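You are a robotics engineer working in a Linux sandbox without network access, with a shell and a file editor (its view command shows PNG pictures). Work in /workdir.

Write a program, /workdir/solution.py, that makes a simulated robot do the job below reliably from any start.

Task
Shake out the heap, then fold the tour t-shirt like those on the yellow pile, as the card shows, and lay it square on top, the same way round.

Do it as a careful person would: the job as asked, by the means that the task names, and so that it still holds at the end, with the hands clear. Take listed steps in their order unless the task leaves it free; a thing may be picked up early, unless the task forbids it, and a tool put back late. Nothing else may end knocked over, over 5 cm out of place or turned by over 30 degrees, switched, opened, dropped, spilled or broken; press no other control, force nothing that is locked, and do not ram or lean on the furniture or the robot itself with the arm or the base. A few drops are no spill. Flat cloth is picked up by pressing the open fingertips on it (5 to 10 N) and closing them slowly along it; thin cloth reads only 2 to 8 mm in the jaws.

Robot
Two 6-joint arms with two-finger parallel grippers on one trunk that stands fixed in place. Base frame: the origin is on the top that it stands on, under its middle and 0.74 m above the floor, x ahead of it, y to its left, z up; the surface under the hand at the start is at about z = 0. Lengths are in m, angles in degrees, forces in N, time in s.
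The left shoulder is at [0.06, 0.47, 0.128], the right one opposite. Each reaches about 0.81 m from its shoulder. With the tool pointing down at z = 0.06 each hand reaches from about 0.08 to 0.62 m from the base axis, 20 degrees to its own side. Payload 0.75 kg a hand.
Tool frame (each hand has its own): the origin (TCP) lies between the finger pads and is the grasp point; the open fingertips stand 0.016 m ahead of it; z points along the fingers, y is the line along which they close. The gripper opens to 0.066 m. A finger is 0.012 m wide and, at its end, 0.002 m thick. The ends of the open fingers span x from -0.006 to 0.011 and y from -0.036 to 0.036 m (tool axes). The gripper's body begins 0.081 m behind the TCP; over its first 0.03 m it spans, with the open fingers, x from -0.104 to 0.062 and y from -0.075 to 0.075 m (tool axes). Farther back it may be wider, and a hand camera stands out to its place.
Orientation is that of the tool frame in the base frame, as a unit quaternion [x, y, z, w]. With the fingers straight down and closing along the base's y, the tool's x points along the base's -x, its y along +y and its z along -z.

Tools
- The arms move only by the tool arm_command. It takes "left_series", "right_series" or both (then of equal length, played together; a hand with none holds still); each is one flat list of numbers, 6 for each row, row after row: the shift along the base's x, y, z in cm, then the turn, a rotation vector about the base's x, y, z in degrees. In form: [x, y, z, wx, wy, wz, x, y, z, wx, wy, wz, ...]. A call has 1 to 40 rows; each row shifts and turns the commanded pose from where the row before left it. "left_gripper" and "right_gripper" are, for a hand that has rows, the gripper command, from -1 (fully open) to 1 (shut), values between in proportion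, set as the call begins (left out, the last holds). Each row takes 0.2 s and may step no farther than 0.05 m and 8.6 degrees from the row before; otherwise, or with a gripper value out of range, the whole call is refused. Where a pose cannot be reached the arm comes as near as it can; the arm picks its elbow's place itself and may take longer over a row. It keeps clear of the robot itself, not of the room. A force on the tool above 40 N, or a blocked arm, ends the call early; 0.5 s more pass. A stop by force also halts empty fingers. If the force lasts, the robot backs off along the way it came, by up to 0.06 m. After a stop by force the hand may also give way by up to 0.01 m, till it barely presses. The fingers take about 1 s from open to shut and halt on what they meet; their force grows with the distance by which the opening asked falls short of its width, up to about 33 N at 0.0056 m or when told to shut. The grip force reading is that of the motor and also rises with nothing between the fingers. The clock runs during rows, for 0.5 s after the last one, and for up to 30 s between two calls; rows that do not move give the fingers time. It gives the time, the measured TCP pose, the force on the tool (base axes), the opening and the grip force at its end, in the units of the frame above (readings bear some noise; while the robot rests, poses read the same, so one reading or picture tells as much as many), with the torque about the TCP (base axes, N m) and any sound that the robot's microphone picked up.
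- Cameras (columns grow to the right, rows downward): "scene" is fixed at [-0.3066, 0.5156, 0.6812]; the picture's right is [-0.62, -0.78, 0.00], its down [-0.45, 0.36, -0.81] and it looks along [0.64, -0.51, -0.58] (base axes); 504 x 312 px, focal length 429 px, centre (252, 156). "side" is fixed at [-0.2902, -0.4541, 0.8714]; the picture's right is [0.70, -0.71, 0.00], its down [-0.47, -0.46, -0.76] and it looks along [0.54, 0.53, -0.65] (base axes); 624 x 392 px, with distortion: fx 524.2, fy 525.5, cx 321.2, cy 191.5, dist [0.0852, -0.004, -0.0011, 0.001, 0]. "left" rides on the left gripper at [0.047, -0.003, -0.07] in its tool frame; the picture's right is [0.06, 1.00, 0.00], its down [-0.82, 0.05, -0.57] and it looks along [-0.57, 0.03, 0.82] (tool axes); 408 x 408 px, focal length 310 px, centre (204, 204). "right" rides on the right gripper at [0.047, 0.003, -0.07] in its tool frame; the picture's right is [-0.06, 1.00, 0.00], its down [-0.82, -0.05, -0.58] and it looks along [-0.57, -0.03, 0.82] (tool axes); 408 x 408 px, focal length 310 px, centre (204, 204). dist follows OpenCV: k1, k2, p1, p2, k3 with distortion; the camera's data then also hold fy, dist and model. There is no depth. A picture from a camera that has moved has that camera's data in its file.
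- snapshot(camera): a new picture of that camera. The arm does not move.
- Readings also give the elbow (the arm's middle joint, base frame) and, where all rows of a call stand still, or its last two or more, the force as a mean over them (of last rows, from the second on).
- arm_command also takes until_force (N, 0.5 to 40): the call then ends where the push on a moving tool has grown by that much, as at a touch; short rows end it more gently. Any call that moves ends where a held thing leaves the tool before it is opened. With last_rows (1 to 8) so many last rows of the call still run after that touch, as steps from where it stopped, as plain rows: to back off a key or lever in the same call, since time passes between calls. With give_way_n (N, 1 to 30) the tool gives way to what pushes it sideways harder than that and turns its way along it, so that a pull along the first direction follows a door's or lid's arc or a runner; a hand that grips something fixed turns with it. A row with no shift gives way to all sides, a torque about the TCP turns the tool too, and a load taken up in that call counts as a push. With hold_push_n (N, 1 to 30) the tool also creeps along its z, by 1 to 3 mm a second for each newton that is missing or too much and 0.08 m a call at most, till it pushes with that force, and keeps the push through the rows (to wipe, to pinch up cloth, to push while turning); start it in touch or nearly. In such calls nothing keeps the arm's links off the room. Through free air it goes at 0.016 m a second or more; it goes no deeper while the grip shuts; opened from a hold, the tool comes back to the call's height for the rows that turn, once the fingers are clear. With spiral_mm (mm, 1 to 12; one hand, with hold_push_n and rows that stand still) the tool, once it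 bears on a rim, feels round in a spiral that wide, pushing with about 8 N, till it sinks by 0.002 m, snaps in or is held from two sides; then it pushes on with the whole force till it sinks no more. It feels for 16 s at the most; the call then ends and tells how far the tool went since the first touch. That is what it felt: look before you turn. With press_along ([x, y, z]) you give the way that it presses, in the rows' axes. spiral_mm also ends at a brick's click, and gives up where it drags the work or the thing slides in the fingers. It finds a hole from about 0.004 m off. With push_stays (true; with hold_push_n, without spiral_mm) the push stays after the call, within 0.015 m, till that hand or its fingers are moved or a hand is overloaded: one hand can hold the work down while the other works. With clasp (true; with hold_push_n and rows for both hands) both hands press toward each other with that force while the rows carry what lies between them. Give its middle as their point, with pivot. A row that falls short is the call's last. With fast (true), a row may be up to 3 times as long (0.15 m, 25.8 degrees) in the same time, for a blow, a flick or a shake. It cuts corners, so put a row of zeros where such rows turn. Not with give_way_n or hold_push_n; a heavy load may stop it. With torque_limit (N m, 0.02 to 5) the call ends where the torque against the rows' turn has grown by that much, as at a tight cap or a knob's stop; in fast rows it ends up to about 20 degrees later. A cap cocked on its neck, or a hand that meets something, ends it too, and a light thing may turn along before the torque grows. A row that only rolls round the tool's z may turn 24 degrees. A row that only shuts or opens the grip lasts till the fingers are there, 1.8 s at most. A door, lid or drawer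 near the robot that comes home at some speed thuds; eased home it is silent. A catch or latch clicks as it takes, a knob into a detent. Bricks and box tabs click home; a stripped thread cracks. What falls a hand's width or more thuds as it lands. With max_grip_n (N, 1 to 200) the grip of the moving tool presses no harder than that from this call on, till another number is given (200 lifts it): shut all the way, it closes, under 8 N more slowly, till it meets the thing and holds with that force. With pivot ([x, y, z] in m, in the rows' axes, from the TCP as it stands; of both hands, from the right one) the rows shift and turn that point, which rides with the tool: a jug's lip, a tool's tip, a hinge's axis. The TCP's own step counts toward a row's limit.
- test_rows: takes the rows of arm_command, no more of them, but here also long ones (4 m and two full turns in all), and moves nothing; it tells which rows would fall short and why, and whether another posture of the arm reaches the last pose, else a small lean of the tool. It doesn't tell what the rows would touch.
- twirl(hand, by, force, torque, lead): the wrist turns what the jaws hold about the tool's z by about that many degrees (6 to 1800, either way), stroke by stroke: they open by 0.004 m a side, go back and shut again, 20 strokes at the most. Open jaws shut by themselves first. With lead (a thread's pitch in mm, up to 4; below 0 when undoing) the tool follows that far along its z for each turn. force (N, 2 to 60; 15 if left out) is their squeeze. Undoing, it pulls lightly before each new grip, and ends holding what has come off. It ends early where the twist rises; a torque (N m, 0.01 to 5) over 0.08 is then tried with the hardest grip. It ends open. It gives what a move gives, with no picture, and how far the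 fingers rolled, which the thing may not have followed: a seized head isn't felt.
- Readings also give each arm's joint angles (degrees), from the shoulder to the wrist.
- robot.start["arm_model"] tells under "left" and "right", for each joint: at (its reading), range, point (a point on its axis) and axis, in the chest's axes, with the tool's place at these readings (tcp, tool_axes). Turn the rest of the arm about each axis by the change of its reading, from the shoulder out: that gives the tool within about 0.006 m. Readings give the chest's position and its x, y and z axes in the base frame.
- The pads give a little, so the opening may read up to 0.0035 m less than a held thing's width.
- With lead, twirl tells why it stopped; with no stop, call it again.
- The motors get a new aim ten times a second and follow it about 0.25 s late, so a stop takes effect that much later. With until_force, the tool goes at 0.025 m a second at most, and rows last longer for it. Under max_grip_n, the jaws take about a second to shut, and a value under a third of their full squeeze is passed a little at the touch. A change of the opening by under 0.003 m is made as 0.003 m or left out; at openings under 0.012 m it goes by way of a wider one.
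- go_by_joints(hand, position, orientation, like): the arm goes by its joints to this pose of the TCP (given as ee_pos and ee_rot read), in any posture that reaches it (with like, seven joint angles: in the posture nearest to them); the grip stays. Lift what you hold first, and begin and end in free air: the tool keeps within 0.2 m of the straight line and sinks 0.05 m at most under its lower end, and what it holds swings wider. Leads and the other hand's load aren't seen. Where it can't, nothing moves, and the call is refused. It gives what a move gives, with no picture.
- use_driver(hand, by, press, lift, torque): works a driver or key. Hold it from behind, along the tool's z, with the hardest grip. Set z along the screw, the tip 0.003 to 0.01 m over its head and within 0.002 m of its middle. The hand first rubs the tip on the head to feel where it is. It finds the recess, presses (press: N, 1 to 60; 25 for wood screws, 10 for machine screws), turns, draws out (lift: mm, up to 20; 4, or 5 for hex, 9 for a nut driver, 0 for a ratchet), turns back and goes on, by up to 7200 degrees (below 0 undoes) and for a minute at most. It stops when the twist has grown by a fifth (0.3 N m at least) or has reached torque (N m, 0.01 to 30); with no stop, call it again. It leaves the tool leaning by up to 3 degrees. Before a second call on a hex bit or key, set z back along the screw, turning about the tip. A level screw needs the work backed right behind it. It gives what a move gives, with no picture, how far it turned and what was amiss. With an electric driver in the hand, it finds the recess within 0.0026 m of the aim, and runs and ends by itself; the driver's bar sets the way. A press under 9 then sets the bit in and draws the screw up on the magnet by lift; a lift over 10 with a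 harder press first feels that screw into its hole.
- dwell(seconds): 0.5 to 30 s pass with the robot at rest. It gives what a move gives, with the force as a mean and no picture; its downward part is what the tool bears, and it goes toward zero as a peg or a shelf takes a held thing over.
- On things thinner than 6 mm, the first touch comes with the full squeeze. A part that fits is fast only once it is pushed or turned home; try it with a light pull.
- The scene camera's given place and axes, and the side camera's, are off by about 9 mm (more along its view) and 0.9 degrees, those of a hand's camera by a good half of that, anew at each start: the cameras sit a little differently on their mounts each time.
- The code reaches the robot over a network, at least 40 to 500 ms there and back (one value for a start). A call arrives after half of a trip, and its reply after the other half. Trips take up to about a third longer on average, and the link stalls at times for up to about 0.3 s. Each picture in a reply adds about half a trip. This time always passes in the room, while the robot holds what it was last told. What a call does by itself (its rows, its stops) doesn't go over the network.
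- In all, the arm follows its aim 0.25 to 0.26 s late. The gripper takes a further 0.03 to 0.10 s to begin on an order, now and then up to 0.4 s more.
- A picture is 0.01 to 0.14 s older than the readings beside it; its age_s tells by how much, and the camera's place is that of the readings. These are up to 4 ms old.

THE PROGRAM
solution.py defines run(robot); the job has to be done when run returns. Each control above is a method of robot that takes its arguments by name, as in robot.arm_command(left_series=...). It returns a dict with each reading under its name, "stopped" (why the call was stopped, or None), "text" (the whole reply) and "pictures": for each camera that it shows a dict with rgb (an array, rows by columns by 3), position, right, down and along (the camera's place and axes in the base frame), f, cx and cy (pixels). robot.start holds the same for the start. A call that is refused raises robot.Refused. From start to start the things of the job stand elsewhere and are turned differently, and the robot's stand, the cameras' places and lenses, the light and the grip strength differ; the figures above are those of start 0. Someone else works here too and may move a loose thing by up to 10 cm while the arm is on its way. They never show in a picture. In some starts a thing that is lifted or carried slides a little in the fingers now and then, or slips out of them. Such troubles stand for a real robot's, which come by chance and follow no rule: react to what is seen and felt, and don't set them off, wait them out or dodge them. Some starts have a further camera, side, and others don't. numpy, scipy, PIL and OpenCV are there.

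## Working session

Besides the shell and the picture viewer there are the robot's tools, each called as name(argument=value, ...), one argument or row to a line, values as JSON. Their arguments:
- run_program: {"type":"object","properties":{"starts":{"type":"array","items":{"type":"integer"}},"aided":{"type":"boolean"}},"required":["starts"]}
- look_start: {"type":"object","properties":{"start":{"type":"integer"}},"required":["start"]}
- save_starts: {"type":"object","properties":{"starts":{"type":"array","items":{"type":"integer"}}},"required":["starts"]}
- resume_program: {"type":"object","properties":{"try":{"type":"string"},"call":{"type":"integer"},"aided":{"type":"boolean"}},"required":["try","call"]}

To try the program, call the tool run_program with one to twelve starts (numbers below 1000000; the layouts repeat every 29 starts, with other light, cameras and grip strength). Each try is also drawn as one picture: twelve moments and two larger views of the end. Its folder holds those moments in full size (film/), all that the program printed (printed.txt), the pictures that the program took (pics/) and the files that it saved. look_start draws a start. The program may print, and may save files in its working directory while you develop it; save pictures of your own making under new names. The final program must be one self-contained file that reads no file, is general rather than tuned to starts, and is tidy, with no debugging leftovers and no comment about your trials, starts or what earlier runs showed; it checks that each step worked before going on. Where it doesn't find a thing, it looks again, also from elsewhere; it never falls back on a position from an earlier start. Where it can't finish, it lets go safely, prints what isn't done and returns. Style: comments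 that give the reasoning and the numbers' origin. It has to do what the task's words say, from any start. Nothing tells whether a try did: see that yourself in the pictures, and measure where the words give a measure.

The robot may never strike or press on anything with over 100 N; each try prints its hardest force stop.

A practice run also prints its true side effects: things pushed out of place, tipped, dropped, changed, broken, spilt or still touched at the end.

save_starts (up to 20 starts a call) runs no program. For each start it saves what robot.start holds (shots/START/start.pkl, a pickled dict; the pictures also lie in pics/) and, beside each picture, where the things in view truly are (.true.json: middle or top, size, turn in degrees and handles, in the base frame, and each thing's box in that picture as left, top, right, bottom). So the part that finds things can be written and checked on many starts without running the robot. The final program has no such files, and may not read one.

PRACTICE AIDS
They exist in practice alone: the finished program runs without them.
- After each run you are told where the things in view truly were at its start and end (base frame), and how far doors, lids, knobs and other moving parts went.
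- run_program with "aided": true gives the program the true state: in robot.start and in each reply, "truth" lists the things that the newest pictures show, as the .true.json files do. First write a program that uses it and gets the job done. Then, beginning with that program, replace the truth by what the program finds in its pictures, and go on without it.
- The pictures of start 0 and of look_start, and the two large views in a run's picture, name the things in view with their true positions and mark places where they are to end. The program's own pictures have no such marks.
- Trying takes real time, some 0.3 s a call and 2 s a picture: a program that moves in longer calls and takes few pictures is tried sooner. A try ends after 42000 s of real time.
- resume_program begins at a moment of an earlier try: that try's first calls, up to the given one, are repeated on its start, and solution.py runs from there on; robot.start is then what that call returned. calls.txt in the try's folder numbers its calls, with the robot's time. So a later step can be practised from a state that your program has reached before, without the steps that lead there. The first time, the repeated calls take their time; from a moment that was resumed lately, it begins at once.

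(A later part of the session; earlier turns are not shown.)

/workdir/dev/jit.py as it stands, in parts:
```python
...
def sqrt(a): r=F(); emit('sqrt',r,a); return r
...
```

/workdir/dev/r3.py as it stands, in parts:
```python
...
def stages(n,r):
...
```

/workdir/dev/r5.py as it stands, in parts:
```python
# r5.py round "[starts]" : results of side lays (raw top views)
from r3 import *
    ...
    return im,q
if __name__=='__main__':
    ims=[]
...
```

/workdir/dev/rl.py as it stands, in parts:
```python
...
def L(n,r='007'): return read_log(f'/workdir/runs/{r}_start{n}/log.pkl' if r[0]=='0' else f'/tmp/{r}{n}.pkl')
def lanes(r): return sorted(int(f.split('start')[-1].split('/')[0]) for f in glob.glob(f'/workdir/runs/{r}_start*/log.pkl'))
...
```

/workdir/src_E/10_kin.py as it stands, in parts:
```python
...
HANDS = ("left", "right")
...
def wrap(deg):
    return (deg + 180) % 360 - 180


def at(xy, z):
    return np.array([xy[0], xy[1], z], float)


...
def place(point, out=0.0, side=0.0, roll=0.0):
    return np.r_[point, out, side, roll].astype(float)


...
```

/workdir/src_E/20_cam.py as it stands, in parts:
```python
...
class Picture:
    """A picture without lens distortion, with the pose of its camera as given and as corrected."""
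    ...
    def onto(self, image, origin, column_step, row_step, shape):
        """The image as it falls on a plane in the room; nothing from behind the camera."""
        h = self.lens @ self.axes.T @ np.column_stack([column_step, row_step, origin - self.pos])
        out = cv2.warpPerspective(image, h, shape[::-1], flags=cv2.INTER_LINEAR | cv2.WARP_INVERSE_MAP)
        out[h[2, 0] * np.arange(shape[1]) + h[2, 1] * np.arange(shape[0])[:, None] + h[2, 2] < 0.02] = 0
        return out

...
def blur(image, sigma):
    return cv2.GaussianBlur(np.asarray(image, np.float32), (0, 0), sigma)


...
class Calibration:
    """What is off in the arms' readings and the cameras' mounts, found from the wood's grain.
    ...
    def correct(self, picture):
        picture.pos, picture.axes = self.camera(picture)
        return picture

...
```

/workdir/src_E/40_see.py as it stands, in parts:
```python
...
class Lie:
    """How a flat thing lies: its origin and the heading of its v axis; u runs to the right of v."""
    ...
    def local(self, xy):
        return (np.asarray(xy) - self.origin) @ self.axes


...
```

View /workdir/view/a.jpg

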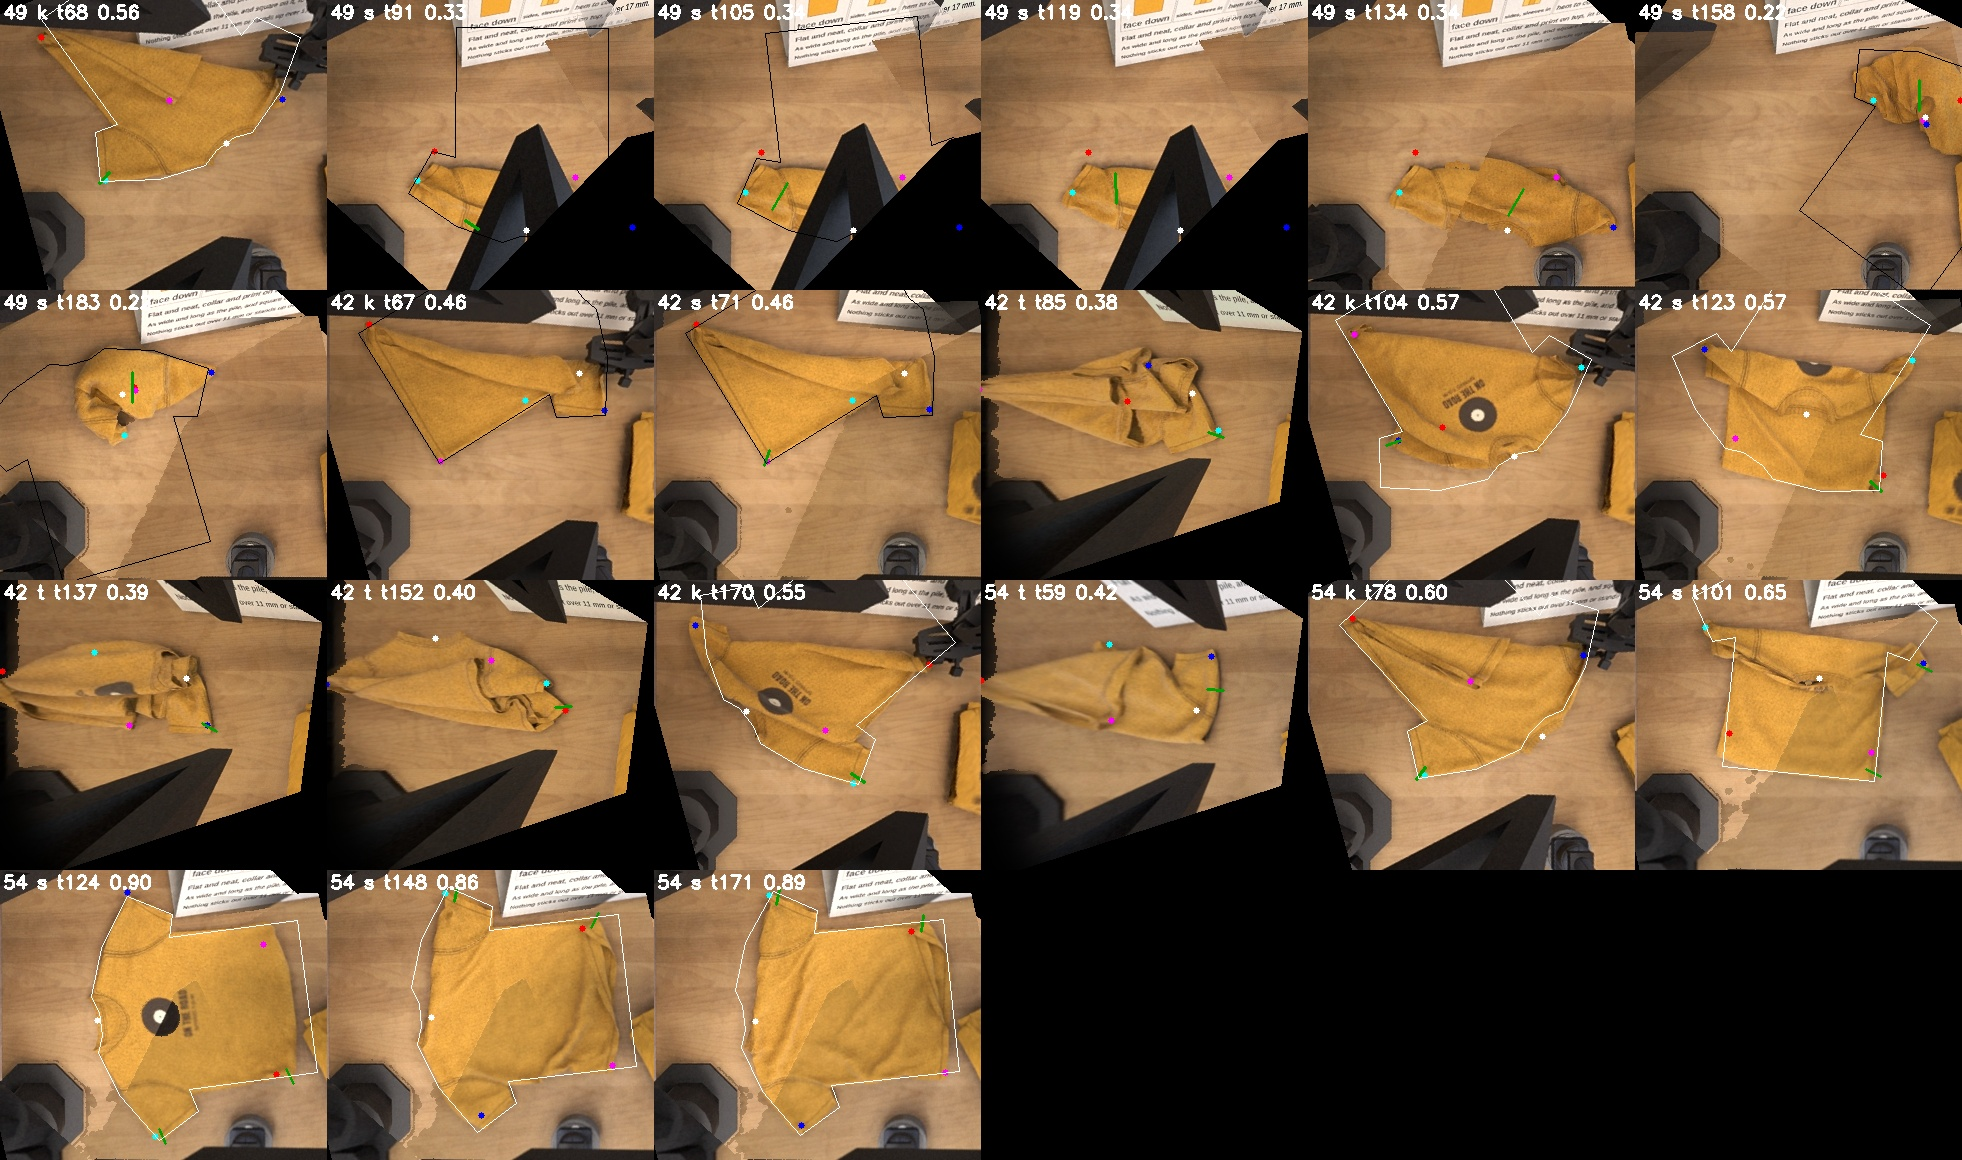

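```bash
cd /workdir/dev; python3 - <<'E'
from rl import *
G=L(49,'021')
for k,t,w,a,r in G:
    if k in('arm_command','go_by_joints') and (81<t<92 or 128<t<129 or 145<t<170):
        tx=r['text']; print(round(t,1),k,'|'.join(l for l in tx.split('\n') if not l.startswith(('left_','right_','time_s','chest')))[:700])
        if 81<t<84: print(np.array(a['left_series']).reshape(-1,6)[:8].round(1).tolist()); print(np.array(a['right_series']).reshape(-1,6)[:8].round(1).tolist())
E
sed -n 1,172p ../src/10_kin.py
```

```text
81.4 arm_command right hand out of reach, approached as far as the arm can: row 6 (row 6: joint 5 at its end (1 is at the shoulder); short by 0.006 m and 2.0 degrees)|left joints allow a turn about the tool's z of: [30.0, -310.0]|right joints allow a turn about the tool's z of: [30.0, -310.0]
[[-2.4, -0.3, 0.1, -0.3, -0.6, -1.0], [-2.4, -0.3, 0.1, -0.3, -0.6, -1.3], [-2.4, -0.3, 0.1, -0.4, -0.6, -1.9], [-2.4, -0.3, 0.1, -0.4, -0.5, -2.5], [-2.4, -0.3, 0.1, -0.5, -0.5, -3.3], [0.1, -0.0, -3.2, 1.9, 2.3, -0.2], [0.0, 0.0, -3.1, 0.1, -0.1, -0.3], [0.0, 0.0, -3.3, 0.1, -0.1, -0.4]]
[[-3.9, -0.1, 0.2, -1.2, 3.9, -2.0], [-3.9, -0.1, 0.2, -1.6, 3.5, -1.8], [-3.9, -0.1, 0.2, -2.1, 3.0, -1.5], [-3.9, -0.1, 0.2, -2.4, 2.5, -1.3], [-3.9, -0.1, 0.2, -2.7, 1.9, -1.1], [0.1, 0.3, -3.1, -9.9, 1.3, 0.2], [-0.0, 0.0, -3.1, -1.0, 0.3, -0.3], [-0.0, 0.0, -3.3, 0.0, 0.1, -0.3]]
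83.3 arm_command right hand out of reach, approached as far as the arm can: row 2 (row 2: joint 5 at its end (1 is at the shoulder); short by 0.022 m and 0.0 degrees)|left joints allow a turn about the tool's z of: [30.0, -310.0]|right joints allow a turn about the tool's z of: [30.0, -310.0]
[[0.0, 0.0, 0.0, 0.0, 0.0, 0.0], [0.0, 0.0, 2.5, 0.1, -0.0, 0.2], [0.0, 0.0, 2.5, 0.1, -0.0, 0.2], [0.0, 0.1, 7.0, 0.2, -0.1, 0.7]]
[[0.0, 0.0, 0.0, 0.0, 0.0, 0.0], [-0.0, 0.0, 2.5, 0.0, 0.0, 0.1], [-0.0, 0.0, 2.5, 0.0, 0.0, 0.2], [-0.0, -0.0, 7.0, 1.5, -1.3, 0.4]]
84.7 go_by_joints 
85.8 arm_command left hand out of reach, approached as far as the arm can: row 2 (row 2: joint 5 at its end (1 is at the shoulder); short by 0.021 m and 16.0 degrees)|left joints allow a turn about the tool's z of: [60.0, -280.0]|right joints allow a turn about the tool's z of: [70.0, -280.0]
91.2 go_by_joints 
128.6 arm_command left joints allow a turn about the tool's z of: [140.0, -210.0]|right joints allow a turn about the tool's z of: [70.0, -270.0]|stops so far: 1, the hardest at 40 N|stopped in row 8 (right hand): the force on the tool passed its limit at 40 N (the readings are from after the stop); the commanded pose is now the measured one
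145.5 arm_command left hand out of reach, approached as far as the arm can: row 9 (row 9: joint 4 at its end (1 is at the shoulder); short by 0.011 m and 2.0 degrees)|left joints allow a turn about the tool's z of: [110.0, -240.0]|right joints allow a turn about the tool's z of: [80.0, -260.0]|stops so far: 1, the hardest at 40 N
147.1 arm_command left hand out of reach, approached as far as the arm can: row 3 (row 3: joint 4 at its end (1 is at the shoulder); short by 0.018 m and 1.0 degrees)|left joints allow a turn about the tool's z of: [110.0, -240.0]|stops so far: 1, the hardest at 40 N
151.7 go_by_joints stops so far: 1, the hardest at 40 N
153.5 arm_command right hand out of reach, approached as far as the arm can: row 6 (row 6: joint 6 at its end (1 is at the shoulder); short by 0.013 m and 14.0 degrees)|left joints allow a turn about the tool's z of: [270.0, -70.0]|right joints allow a turn about the tool's z of: [0.0, -350.0]|stops so far: 1, the hardest at 40 N
155.0 go_by_joints stops so far: 1, the hardest at 40 N
156.4 arm_command right joints allow a turn about the tool's z of: [10.0, -330.0]|stops so far: 1, the hardest at 40 N
158.2 arm_command left joints allow a turn about the tool's z of: [340.0, 0.0]|right joints allow a turn about the tool's z of: [30.0, -310.0]|stops so far: 1, the hardest at 40 N
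162.6 arm_command left joints allow a turn about the tool's z of: [150.0, -200.0]|right joints allow a turn about the tool's z of: [80.0, -260.0]|stops so far: 1, the hardest at 40 N
165.8 arm_command left joints allow a turn about the tool's z of: [150.0, -200.0]|stops so far: 1, the hardest at 40 N
import itertools

import cv2
import numpy as np
from scipy.spatial import cKDTree
from scipy.spatial.transform import Rotation

HANDS = ("left", "right")
OTHER = {"left": "right", "right": "left"}
UP = np.array([0.0, 0.0, 1.0])


class Trouble(Exception):
    """A step did not have the effect that it should have had."""


class Missed(Trouble):
    """A pinch did not take what it was meant to; the shirt still lies as it lay."""


def retried(step, choices=range(3)):
    """Run a step with one choice after the other, as long as its pinch misses."""
    for choice in choices[:-1]:
        try:
            return step(choice)
        except Missed:
            continue
    return step(choices[-1])


# ---------------------------------------------------------------- geometry

def rx(deg):
    c, s = np.cos(np.radians(deg)), np.sin(np.radians(deg))
    return np.array([[1, 0, 0], [0, c, -s], [0, s, c]])


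def ry(deg):
    c, s = np.cos(np.radians(deg)), np.sin(np.radians(deg))
    return np.array([[c, 0, s], [0, 1, 0], [-s, 0, c]])


def rz(deg):
    c, s = np.cos(np.radians(deg)), np.sin(np.radians(deg))
    return np.array([[c, -s, 0], [s, c, 0], [0, 0, 1]])


def turn(vector):
    """Rotation matrix of a rotation vector in degrees."""
    return cv2.Rodrigues(np.radians(np.asarray(vector, float)))[0]


def turn_vector(matrix):
    return Rotation.from_matrix(matrix).as_rotvec(degrees=True)


def unit(v):
    v = np.asarray(v, float)
    return v / np.maximum(np.linalg.norm(v, axis=-1, keepdims=True), 1e-12)


def length(v):
    return np.linalg.norm(v, axis=-1)


def heading(v):
    return np.degrees(np.arctan2(v[1], v[0]))


def toward(deg):
    return rz(deg)[:2, 0]


def wrap(deg):
    return (deg + 180) % 360 - 180


def at(xy, z):
    return np.array([xy[0], xy[1], z], float)


# -------------------------------------------------------------- kinematics
# Link lengths, the upper arm's crank angle and the joint ranges are those of
# robot.start["arm_model"], less its third joint, which is locked. The elbow
# alone has less room than given there: it folds to 153 degrees.

SHOULDER = {"left": np.array([0.06, 0.47, 0.128]), "right": np.array([0.06, -0.47, 0.128])}
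UPPER_ARM, FOREARM, HAND, CRANK = 0.3059, 0.300, 0.1997, 11.25
JOINT_LOW = np.array([-175.0, -104, 2, -175, -105, -175])
JOINT_HIGH = np.array([175.0, 70, 153, 175, 126, 175])
FLANGE = np.array([[0.0, 0, 1], [0, 1, 0], [-1, 0, 0]])
TIP = 0.016          # the fingertips stand this far ahead of the TCP
FULL_OPENING = 0.066


def links(hand, q):
    """Elbow, wrist, TCP and tool axes at the joint angles q (right-handed on both arms)."""
    fore = rz(q[0]) @ ry(q[1] + q[2] - 90)
    elbow = SHOULDER[hand] + rz(q[0]) @ ry(q[1] + CRANK)[:, 2] * UPPER_ARM
    wrist = elbow + fore[:, 0] * FOREARM
    axes = fore @ rx(q[3]) @ ry(q[4]) @ rx(q[5]) @ FLANGE
    return elbow, wrist, wrist + axes[:, 2] * HAND, axes


def joints(hand, pos, axes):
    """Joint angles for a pose, elbow up and wrist bent forward; beyond reach, the arm is straight."""
    w = pos - axes[:, 2] * HAND - SHOULDER[hand]
    d = np.clip(length(w), 0.05, UPPER_ARM + FOREARM - 1e-6)
    raised = np.arccos((UPPER_ARM**2 + d * d - FOREARM**2) / (2 * UPPER_ARM * d))
    shoulder = np.degrees(np.arctan2(length(w[:2]), w[2]) - raised) - CRANK
    elbow = np.degrees(np.arccos((d * d - UPPER_ARM**2 - FOREARM**2) / (2 * UPPER_ARM * FOREARM))) + CRANK
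    m = (rz(heading(w)) @ ry(shoulder + elbow - 90)).T @ axes @ FLANGE.T
    wrist = [np.arctan2(m[1, 0], -m[2, 0]), np.arccos(np.clip(m[0, 0], -1, 1)), np.arctan2(m[0, 1], m[0, 2])]
    return np.array([heading(w), shoulder, elbow, *np.degrees(wrist)])


# A pose is [x, y, z, out, side, roll]: the TCP, how far the fingers lean from straight down
# (away from the shoulder, and to the left of that) and their roll; at roll 0 they close across
# the arm's own upright plane. Straight lines between such poses never wind the wrist up.

DOWN = ry(90) @ FLANGE
WRIST_REACH = UPPER_ARM + FOREARM - 0.018     # a quite straight elbow follows badly
WRIST_NEAR = 0.216      # with the elbow folded to 3 degrees from its stop


def place(point, out=0.0, side=0.0, roll=0.0):
    return np.r_[point, out, side, roll].astype(float)


def bearing(hand, point):
    return heading(np.asarray(point)[:2] - SHOULDER[hand][:2])


def axes_of(hand, pose):
    return rz(bearing(hand, pose)) @ turn((pose[4], -pose[3], 0)) @ DOWN @ rz(pose[5])


def pose_of(hand, pos, axes):
    local = rz(-bearing(hand, pos)) @ axes
    lean = unit(np.cross(-UP, local[:, 2])) * np.degrees(np.arccos(np.clip(-local[2, 2], -1, 1)))
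    return place(pos, -lean[1], lean[0], heading((DOWN.T @ turn(-lean) @ local)[:, 0]))


def beyond(hand, pose, count=6):
    """How far a pose is out of reach in metres; a degree past the range of the first joints counts 1 mm."""
    axes = axes_of(hand, pose)
    q = joints(hand, pose[:3], axes)
    past = np.maximum(JOINT_LOW + 3 - q, q - JOINT_HIGH + 3)[:count].max()
    return max(length(pose[:3] - axes[:, 2] * HAND - SHOULDER[hand]) - WRIST_REACH, past / 1000, 0)


def cramped(hand, pose):
    """Whether the fingers point out so far that the wrist is too near the shoulder, or nearly straight."""
    axes, outward = axes_of(hand, pose), pose[:3] - SHOULDER[hand]
    wrist, q = outward - axes[:, 2] * HAND, joints(hand, pose[:3], axes)
    return length(wrist) < WRIST_NEAR or wrist[:2] @ unit(outward[:2]) < 0.055 or q[4] * np.cos(np.radians(q[3])) < 18


def eased(hand, pose):
    """The pose, leaning as much out or in as its place calls for, rolled within range, or else drawn in."""
    pose = np.array(pose, float)
    while beyond(hand, pose, 5) > 0 and not cramped(hand, pose):
        pose[3] += 1
    while cramped(hand, pose) and pose[3] > -50:
        pose[3] -= 1
    rolled = pose[5] + wrap(joints(hand, pose[:3], axes_of(hand, pose))[5] - pose[5])
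    pose[5] += np.clip(rolled, -170, 170) - rolled
    for _ in range(25):
        if beyond(hand, pose, 5) == 0:
            break
        pose[:3] -= 0.004 * unit(pose[:3] - axes_of(hand, pose)[:, 2] * HAND - SHOULDER[hand])
    return pose
```

```bash
cd /workdir/dev; python3 - <<'E'
from rl import *
for r in('011','021'):
  for n in lanes(r):
    try: G=L(n,r); p=[e[4] for e in G if e[0]=='note' and e[3][0]=='pile'][0]
    except Exception: continue
    l=Lie(p['origin'],p['way']); t=p['truth'].get('folded tour t-shirt')
    o=[(e[3][1],round(e[4]['truth']['top_z']*1e3),round(e[4]['truth']['centre'][2]*1e3)) for e in G if e[0]=='note' and e[3][0]=='look' and e[3][1] in('side-1','side1','hem','stack','end') and e[4].get('truth')]
    print(r,n,(l.local(np.array(t['centre'][:2]))*1e3).round(),round(wrap(t['yaw']+90-p['way']),1),(np.array(p['size'])*1e3).round(),t['size'][:2],o)
E
cat ../src/40_see.py
```

```text
011 0 [-3. -1.] 2.4 [206. 230.  41.] [0.215, 0.244] []
011 1 [-2. -5.] 2.6 [210. 233.  36.] [0.215, 0.244] [('side-1', 36, 6), ('side1', 36, 9), ('hem', 34, 13), ('stack', 37, 13), ('end', 102, 61)]
011 2 [-2. -1.] 2.7 [207. 232.  38.] [0.215, 0.244] [('side-1', 19, 5), ('side1', 24, 6), ('hem', 45, 12), ('stack', 44, 12)]
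011 3 [-6.  2.] 2.0 [207. 232.  38.] [0.215, 0.244] []
011 4 [-5.  5.] 1.9 [207. 233.  37.] [0.215, 0.244] [('side-1', 20, 5), ('side1', 30, 7), ('hem', 41, 12), ('stack', 37, 11)]
011 6 [-2. -2.] 1.8 [208. 232.  37.] [0.215, 0.244] [('side-1', 28, 6), ('side1', 39, 9), ('hem', 39, 9)]
011 8 [-2.  4.] 2.8 [208. 233.  36.] [0.215, 0.244] [('side-1', 25, 5), ('side1', 27, 7), ('hem', 46, 13), ('stack', 42, 12), ('stack', 40, 12), ('end', 84, 56)]
011 11 [1. 2.] 2.5 [210. 231.  36.] [0.215, 0.244] [('side-1', 33, 6), ('side1', 32, 8), ('hem', 63, 14), ('stack', 61, 14), ('stack', 60, 14)]
011 18 [0. 0.] 1.6 [206. 232.  39.] [0.215, 0.244] []
011 21 [-3.  5.] 2.0 [206. 229.  41.] [0.215, 0.244] [('side-1', 21, 4), ('side1', 23, 6), ('hem', 47, 13), ('stack', 47, 12), ('end', 108, 62)]
011 23 [-3. -2.] 1.9 [207. 230.  38.] [0.215, 0.244] [('side-1', 35, 6), ('side1', 34, 8), ('hem', 51, 13), ('stack', 42, 12), ('stack', 42, 12), ('end', 87, 59)]
011 28 [-4.  4.] 3.0 [208. 232.  37.] [0.215, 0.244] []
021 29 [-3.  2.] 2.7 [207. 231.  40.] [0.215, 0.244] []
021 34 [-1. -1.] 2.5 [207. 232.  39.] [0.215, 0.244] [('side-1', 29, 5), ('side1', 31, 7), ('hem', 41, 13), ('end', 84, 55)]
021 36 [-2.  0.] 2.0 [207. 231.  36.] [0.215, 0.244] [('side-1', 40, 6), ('side1', 40, 8), ('hem', 52, 14), ('end', 95, 58)]
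021 39 [-1. -4.] 2.5 [209. 231.  36.] [0.215, 0.244] [('side-1', 27, 5), ('side1', 30, 7), ('hem', 41, 12), ('end', 90, 57)]
021 41 [-4. -1.] 2.5 [208. 233.  36.] [0.215, 0.244] []
021 42 [-2.  2.] 1.8 [207. 231.  36.] [0.215, 0.244] [('side-1', 27, 5), ('side1', 27, 7)]
021 43 [3. 2.] 2.2 [208. 233.  36.] [0.215, 0.244] []
021 45 [-2. -1.] 2.3 [207. 231.  37.] [0.215, 0.244] [('side-1', 21, 5), ('side1', 25, 7), ('hem', 45, 11), ('stack', 44, 11), ('end', 90, 57)]
021 46 [-2. -7.] 2.2 [208. 232.  36.] [0.215, 0.244] []
021 49 [-6.  3.] 1.7 [204. 228.  40.] [0.215, 0.244] []
021 54 [0. 5.] 2.4 [208. 232.  38.] [0.215, 0.244] [('side-1', 34, 6), ('side1', 34, 9), ('hem', 55, 16), ('stack', 50, 15), ('stack', 50, 15)]
021 57 [-5.  5.] 3.3 [208. 230.  37.] [0.215, 0.244] []
# ------------------------------------------------------------------ seeing

GRID = map_xy(np.indices(MAP_SHAPE)[::-1].transpose(1, 2, 0))     # table coordinates of all map cells
NORMAL_WEIGHT = 0.015     # when outlines are compared, 10 degrees between them count as 2.6 mm


def yellowness(rgb):
    """Log of green over blue, which shade leaves alone: grey 0, wood near 0.4, the shirts over 0.7."""
    soft = blur(rgb, 0.7) + 6
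    return np.log(soft[..., 1] / soft[..., 2])


def polygon(corners):
    mask = np.zeros(MAP_SHAPE, np.uint8)
    cv2.fillPoly(mask, [np.round(map_cell(corners) * 16).astype(np.int32)], 1, shift=4)
    return mask > 0


def patches(mask):
    """The connected parts of a mask with their holes filled, largest first."""
    outlines = cv2.findContours(mask.astype(np.uint8), cv2.RETR_EXTERNAL, cv2.CHAIN_APPROX_NONE)[0]
    return [cv2.drawContours(np.zeros(mask.shape, np.uint8), [c], 0, 1, -1) > 0
            for c in sorted(outlines, key=cv2.contourArea, reverse=True)[:6] if cv2.contourArea(c) > 12]


def area(mask):
    return mask.sum() * CELL**2


def distance_to(mask):
    return cv2.distanceTransform((~mask).astype(np.uint8), cv2.DIST_L2, 5) * CELL


def sample(image, xy):
    """A map's values at table points."""
    cells = np.clip(np.round(map_cell(xy)).astype(int), 0, np.subtract(MAP_SHAPE[::-1], 1))
    return image[cells[..., 1], cells[..., 0]]


class Eyes:
    """Takes pictures and tells cloth from wood in them."""

    def __init__(self, arms):
        self.arms = arms
        self.fixed = [n for n in arms.robot.start["pictures"] if n not in HANDS]
        self.wood = {}

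    def snap(self, *names):
        shots = [Picture(n, self.arms.robot.snapshot(camera=n)["pictures"][n]) for n in names]
        return [self.arms.calibration.correct(p) for p in shots]

    def learn_wood(self, pictures):
        """Each camera has its own colour cast: take the commonest tint within the arms' reach."""
        near = length(GRID - (0.3, 0.0)) < 0.33
        for name in {p.name for p in pictures}:
            tints = np.concatenate([p.on_map(yellowness(p.rgb))[near] for p in pictures if p.name == name])
            counts, edges = np.histogram(tints, np.arange(0.24, 0.6, 0.02))
            self.wood[name] = edges[counts.argmax()] + 0.01

    def excess(self, picture):
        return yellowness(picture.rgb) - self.wood[picture.name]

    def top(self, pictures, z=0.003):
        return Top([(p, self.excess(p)) for p in pictures], z)

    def prints(self, picture, z):
        """Pixels of the round prints in a picture: holes in the yellow that are 8 cm across."""
        outlines, nesting = cv2.findContours((self.excess(picture) > 0.1).astype(np.uint8),
                                             cv2.RETR_CCOMP, cv2.CHAIN_APPROX_NONE)
        found = []
        for k, outline in enumerate(outlines):
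            if nesting[0, k, 3] >= 0 and len(outline) > 30:
                rim = picture.on_plane(outline[:, 0], UP * z)[:, :2].astype(np.float32)
                centre, radius = cv2.minEnclosingCircle(rim)
                if 0.03 < radius < 0.055 and cv2.contourArea(rim) > 0.65 * np.pi * radius**2:
                    moments = cv2.moments(rim)
                    found.append(picture.project(at((moments["m10"], moments["m01"]), 0) / moments["m00"] + UP * z))
        return found


class Top:
    """The table from above, put together from pictures as if all in them lay at the height z."""

    def __init__(self, views, z):
        total, tint = np.full(MAP_SHAPE, 1e-6, np.float32), np.zeros(MAP_SHAPE, np.float32)
        self.rgb = np.zeros(MAP_SHAPE + (3,), np.float32)
        self.bare = np.zeros(MAP_SHAPE, bool)
        for picture, excess in views:
            # Robot, card and print are greyer than wood; their blurred rims would pass for wood.
            clear = picture.on_map(shrink(excess > -0.11, 3).astype(np.float32), z) > 0.99
            here = picture.on_map(excess, z)
            self.bare |= clear & (here < 0.1)
            # The steepest view counts by far the most, as it shifts raised cloth the least.
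            weight = clear * np.exp(-5 * length(GRID - picture.pos[:2]) / picture.pos[2]).astype(np.float32)
            total += weight
            tint += weight * here
            self.rgb += weight[..., None] * picture.on_map(picture.rgb, z)
        self.seen = total > 2e-6
        self.rgb /= total[..., None]
        self.bare = grow(shrink(self.bare, 1), 1)
        self.yellow = (tint / total > 0.19) & ~self.bare     # halfway between wood and cloth

    def cloth_at(self, xy):
        for mask in patches(self.yellow):
            if sample(mask, xy):
                return Patch(mask, self)
        raise Trouble("no cloth is seen round the print")


class Patch:
    """A piece of cloth seen from above: its mask, and its outline with the outward normals."""

    def __init__(self, mask, top):
        self.mask, self.top = mask, top
        found = cv2.findContours(mask.astype(np.uint8), cv2.RETR_EXTERNAL, cv2.CHAIN_APPROX_NONE)[0]
        cells = max(found, key=len)[:, 0]
        self.outline = map_xy(cells)
        normals = unit(sample(np.dstack(np.gradient(blur(mask, 2))), self.outline))
        # Where something hides the cloth, the mask's outline is not the cloth's edge.
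        true = sample(grow(top.bare, 3), self.outline)
        self.edge, self.normals = (self.outline + normals * CELL / 2)[true], normals[true]
        self.points = GRID[mask]
        self.centre = self.points.mean(axis=0)
        self.search = cKDTree(np.c_[self.edge, NORMAL_WEIGHT * self.normals])

    def tip_toward(self, direction, near=None, within=np.inf):
        """The point that sticks out farthest in a direction, of those near a place."""
        points = self.outline if near is None else self.outline[length(self.outline - near) < within]
        return points[np.argmax(points @ direction)] if len(points) else None

    def farthest_from(self, xy):
        return self.outline[np.argmax(length(self.outline - xy))]

    def nearest_to(self, xy):
        return self.outline[np.argmin(length(self.outline - xy))]

    def outward_at(self, tip):
        """The heading in which a corner points."""
        near = length(self.points - tip)
        return heading(tip - self.points[near < near.min() + 0.05].mean(axis=0))

    def squareness(self, tip):
        """1 for a square corner, less for a bunched or a blunt one; its rounded tip makes 90 degrees look like 98."""
        ring = np.array([toward(a) for a in range(0, 360, 4)])
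        angles = np.array([4 * sample(self.mask, tip + r * ring).sum() for r in (0.025, 0.05)])
        return (np.minimum(angles, 98) / np.maximum(angles, 98)).min()


class Lie:
    """How a flat thing lies: its origin and the heading of its v axis; u runs to the right of v."""

    def __init__(self, origin, way):
        self.origin, self.way = np.asarray(origin, float), way
        self.axes = rz(way - 90)[:2, :2]

    def place(self, uv):
        return self.origin + np.asarray(uv) @ self.axes.T

    def local(self, xy):
        return (np.asarray(xy) - self.origin) @ self.axes


class Outline:
    """Points of a flat thing's edge with their outward normals, in its own axes."""

    def __init__(self, points, normals):
        self.points, self.normals = np.array(points), np.array(normals)

    def misses(self, lie, patch):
        """For each point of the outline, how far the nearest edge point is, and which it is."""
        return patch.search.query(np.c_[lie.place(self.points), NORMAL_WEIGHT * self.normals @ lie.axes.T])

    def agreement(self, lie, patch):
        """For each point of the outline, from 0 to 1 how well the patch's edge follows it."""
        return np.exp(-(self.misses(lie, patch)[0] / 0.008)**2)

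    def refined(self, lie, patch, tolerances=(0.02, 0.014, 0.01, 0.01, 0.008, 0.008)):
        """The lie, moved step by step onto the parts of the edge that are near."""
        for tolerance in tolerances:
            miss, nearest = self.misses(lie, patch)
            weight = np.exp(-(miss / tolerance)**2)
            slopes = np.c_[self.normals, (self.points[:, ::-1] * (-1, 1) * self.normals).sum(axis=1)]
            off = ((lie.local(patch.edge[nearest]) - self.points) * self.normals).sum(axis=1)
            step = np.linalg.solve(slopes.T * weight @ slopes + np.diag([1, 1, 0.02]), slopes.T * weight @ off)
            lie = Lie(lie.place(step[:2]), lie.way + np.degrees(step[2]))
        return lie


class Shape(Outline):
    """A symmetric outline, given by the corners of its right half from the bottom up."""
    SPACING = 0.005

    def __init__(self, half):
        self.corners = np.vstack([half, np.array(half)[::-1] * (-1, 1)])
        points, normals, telling = [], [], []
        for a, b in zip(self.corners, np.roll(self.corners, -1, axis=0)):
            n = max(round(length(b - a) / self.SPACING), 1)
            points += [a + (b - a) * (k + 0.5) / n for k in range(n)]
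            normals += [unit((b - a)[::-1] * (1, -1))] * n
            telling += [min(np.sqrt(20 / n), 1)] * n      # any fold could pass for a long straight side
        super().__init__(points, normals)
        self.telling = np.array(telling)

    def matched(self, lie, patch, weights=1.0):
        """The length of outline that the patch's edge follows."""
        return (weights * self.agreement(lie, patch)).sum() * self.SPACING

    def likeness(self, lie, patch):
        """What speaks for a lie, less what speaks against it: a part folded over stays inside the outline."""
        outside = distance_to(polygon(lie.place(self.corners)))[patch.mask]
        return self.matched(lie, patch, self.telling) - 15 * area(outside > 0.012) - 1.5 * outside.max()

    def fitted(self, patch, ways):
        """The lie, of about these headings, that matches most of the edge.

        Each edge point votes for where the shape's middle would be if it were
        a point of the shape with the same normal.
        """
        middle, found = self.points.mean(axis=0), []
        points, normals = patch.edge[::3], patch.normals[::3]
        bins = np.arange(-0.24, 0.241, 0.008)
        for way in ways:
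            axes = Lie((0, 0), way).axes
            i, j = np.nonzero(normals @ axes @ self.normals.T > 0.97)
            votes = points[i] - (self.points[j] - middle) @ axes.T - patch.centre
            counts = blur(np.histogram2d(*votes.T, bins=(bins, bins), weights=self.telling[j])[0], 0.7)
            peak = bins[list(np.unravel_index(counts.argmax(), counts.shape))] + 0.004
            found.append((counts.max(), Lie(patch.centre + peak - axes @ middle, way)))
        best = [self.refined(lie, patch) for _, lie in sorted(found, key=lambda f: -f[0])[:30]]
        return max(best, key=lambda lie: self.likeness(lie, patch))


class Oblong:
    """A folded shirt seen from above, measured along its own middle line; its origin is its lower end."""

    def __init__(self, patch, way):
        self.patch, self.lie = patch, Lie(patch.centre, way)
        for _ in range(3):
            u, v = self.lie.local(patch.points).T
            low, high = np.percentile(v, (0.3, 99.7))
            self.length = high - low + CELL
            # The ends are left out: the corners of hem and shoulders are rounded or slant.
            self.stations = np.linspace(0.1, 0.9, 9) * (self.length - 0.04) + 0.02
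            sides = np.array([np.percentile(u[abs(v - low - s) < 0.008], (0, 100)) for s in self.stations])
            slope, middle = np.polyfit(self.stations, sides.mean(axis=1), 1)
            self.lie = Lie(self.lie.place((middle, low - CELL / 2)), self.lie.way - np.degrees(np.arctan(slope)))
        self.widths = sides[:, 1] - sides[:, 0] + CELL

    def ends_at(self, across):
        """Where the cloth begins and ends along a line that lies so far from the middle line."""
        u, v = self.lie.local(self.patch.points).T
        near = abs(u - across)
        return np.percentile(v[near < near.min() + 0.008], (0, 100)) + (-CELL / 2, CELL / 2)
```

```bash
cd /workdir/dev; sed -n 1,110p ../src/20_cam.py; cat > r28.py <<'E'
# r28.py round "[starts]" : height maps by plane sweep (bundle, end)
from r5 import *
def sweep(P,lie,z0,half=.15,res=.001,zs=np.arange(-.004,.07,.0015)):
    n=int(2*half/res); o=lie.place((-half,half)); du=at(lie.axes[:,0]*res,0); dv=at(-lie.axes[:,1]*res,0); sc=[]
    gs=[np.log(p.rgb.astype(np.float32).sum(2)+10) for p in P]
    for z in zs:
        I=[p.onto(g,at(o,z0+z),du,dv,(n,n)) for p,g in zip(P,gs)]; I=[blur(i,1.2)-blur(i,5) for i in I]; I=[i/np.sqrt(blur(i*i,5)+1e-5) for i in I]
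        sc.append(blur(I[0]*I[1],7))
    sc=np.array(sc); return zs[sc.argmax(0)],sc.max(0),P[0].onto(P[0].rgb,at(o,z0+.025),du,dv,(n,n))
if __name__=='__main__':
    r=sys.argv[1]; rows=[]
    for n in eval(sys.argv[2]):
        G=L(n,r); S=stages(n,r); p0=[e[4] for e in G if e[0]=='note' and e[3][0]=='pile'][0]; l=Lie(p0['origin'],p0['way'])
        C=Calibration(['left','right','scene','side']); C.errors=[e[4] for e in G if e[0]=='note' and e[3][0]=='cal'][0]['errors']
        R=[C.correct(Picture('right',e[4]['pictures']['right'])) for e in G if e[0]=='snapshot' and e[3]['camera']=='right']
        ims=[]; s=[s for s in S if s['stage'] in('hem','stack')][-1]
        for P,lie,z0 in(([p for p in s['P'] if p.name in HANDS],Lie(s['tr']['centre'][:2],270),0),(R[-2:],l,.041)):
            h,c,im=sweep(P,lie,z0); col=cv2.applyColorMap((h.clip(0,.06)/.06*255).astype(np.uint8),cv2.COLORMAP_TURBO); col[c<.35]//=4
            ims+=[im[...,::-1].astype(np.uint8),col]
        rows.append(np.hstack(ims))
    bar=cv2.applyColorMap(np.tile(np.linspace(0,255,1200).astype(np.uint8),(20,1)),cv2.COLORMAP_TURBO)
    for k in range(6): cv2.putText(bar,str(10*k),(200*k,15),0,.5,(255,255,255),2)
    cv2.imwrite('/workdir/view/a.jpg',np.vstack(rows+[bar]))
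E
python3 r28.py 021 "[34,39,45,36]"
```

```text
# ----------------------------------------------------------------- cameras

# The hand cameras' nominal place and axes (right, down, along) in the tool frame.
MOUNT = {hand: (np.array([0.047, -0.003 * s, -0.070]), rz(-3.46 * s) @ ry(-35.07) @ rz(90))
         for hand, s in (("left", 1), ("right", -1))}

# Maps of the table top: rows run toward -x, columns toward -y, over all that the hands reach.
CELL = 0.002
MAP_CORNER = np.array([0.76, 0.70])
MAP_SHAPE = (440, 640)


def map_xy(cells):
    """Table coordinates of map cells given as (column, row)."""
    return MAP_CORNER - CELL * np.asarray(cells, float)[..., ::-1]


def map_cell(xy):
    return ((MAP_CORNER - np.asarray(xy, float)[..., :2]) / CELL)[..., ::-1]


class Picture:
    """A picture without lens distortion, with the pose of its camera as given and as corrected."""

    def __init__(self, name, data, opening=FULL_OPENING):
        self.name, self.opening = name, opening
        # Pixel centres lie at whole numbers here, so the given centre moves by half a pixel.
        self.lens = np.array([[data["f"], 0, data["cx"] - 0.5],
                              [0, data.get("fy", data["f"]), data["cy"] - 0.5], [0, 0, 1]])
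        self.rgb = np.ascontiguousarray(data["rgb"], dtype=np.uint8)
        if data.get("dist") is not None:
            self.rgb = cv2.undistort(self.rgb, self.lens, np.asarray(data["dist"], float))
        u, _, vt = np.linalg.svd(np.column_stack([data["right"], data["down"], data["along"]]))
        self.given = np.asarray(data["position"], float), u @ vt
        self.pos, self.axes = self.given

    def project(self, points):
        p = (np.asarray(points) - self.pos) @ self.axes @ self.lens.T
        return p[..., :2] / np.maximum(p[..., 2:], 1e-4)

    def rays(self, pixels):
        p = (np.asarray(pixels, float) - self.lens[:2, 2]) / np.diag(self.lens)[:2]
        return p @ self.axes[:, :2].T + self.axes[:, 2]

    def on_plane(self, pixels, point=(0, 0, 0), normal=UP):
        d = self.rays(pixels)
        return self.pos + d * ((point - self.pos) @ normal / (d @ normal))[..., None]

    def onto(self, image, origin, column_step, row_step, shape):
        """The image as it falls on a plane in the room; nothing from behind the camera."""
        h = self.lens @ self.axes.T @ np.column_stack([column_step, row_step, origin - self.pos])
        out = cv2.warpPerspective(image, h, shape[::-1], flags=cv2.INTER_LINEAR | cv2.WARP_INVERSE_MAP)
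        out[h[2, 0] * np.arange(shape[1]) + h[2, 1] * np.arange(shape[0])[:, None] + h[2, 2] < 0.02] = 0
        return out

    def on_map(self, image, z=0.0):
        return self.onto(image, at(MAP_CORNER, z), (0, -CELL, 0), (-CELL, 0, 0), MAP_SHAPE)


def blur(image, sigma):
    return cv2.GaussianBlur(np.asarray(image, np.float32), (0, 0), sigma)


def disc(radius):
    return cv2.getStructuringElement(cv2.MORPH_ELLIPSE, (2 * radius + 1, 2 * radius + 1))


def grow(mask, radius):
    return cv2.dilate(mask.astype(np.uint8), disc(radius)) > 0


def shrink(mask, radius):
    return cv2.erode(mask.astype(np.uint8), disc(radius)) > 0


def grain(picture):
    """The wood's grain as a map of even contrast, and where bare wood is seen."""
    top = picture.on_map(picture.rgb).astype(np.float32) + 1
    soft = blur(top, 1)
    saturation = 1 - soft[..., 2] / soft[..., 0]
    # Robot, card and floor are grey; of the rest, the wood is the least saturated large part.
    wood = (saturation > 0.25) & (soft[..., 0] > 50)
    if wood.any():
        wood &= abs(saturation - np.percentile(saturation[wood], 35)) < 0.1
    wood = shrink(wood, 3).astype(np.float32)
    shade = np.log(top[..., 1] + top[..., 2] + top[..., 0]) * wood
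    band = (blur(shade, 0.9) / (blur(wood, 0.9) + 1e-3) - blur(shade, 4) / (blur(wood, 4) + 1e-3)) * wood
    return band / np.sqrt(cv2.blur(band * band, (27, 27)) + 1e-5), wood


def grain_matches(first, second, search, most=40, half=24):
    """Table points in two grain maps that show the same patch of wood, search cells apart at most."""
    shared = cv2.blur(first[1] * second[1], (2 * half, 2 * half))
    edge = half + search
    spots = np.argwhere(shared[edge:-edge:half, edge:-edge:half] > 0.75) * half + edge
    found = []
    for r, c in spots[np.linspace(0, len(spots) - 1, min(most, len(spots))).astype(int)]:
        score = cv2.matchTemplate(second[0][r - edge:r + edge, c - edge:c + edge],
                                  first[0][r - half:r + half, c - half:c + half], cv2.TM_CCOEFF_NORMED)
        i, j = np.unravel_index(score.argmax(), score.shape)
        if score[i, j] > 0.5 and 0 < min(i, j) and max(i, j) < 2 * search:
            peak = [0.5 * (s[0] - s[2]) / (s[0] - 2 * s[1] + s[2] - 1e-9)
                    for s in (score[i, j - 1:j + 2], score[i - 1:i + 2, j])]
            found.append([at(map_xy((c, r)), 0), at(map_xy(np.array([c + j, r + i]) - search + peak), 0)])
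    return np.array(found).reshape(-1, 2, 3)


def table_point_slopes(picture, pixels):
    """Table points under pixels, and their change with the camera's shift (m) and turn (degrees)."""
    points = picture.on_plane(pixels)
```

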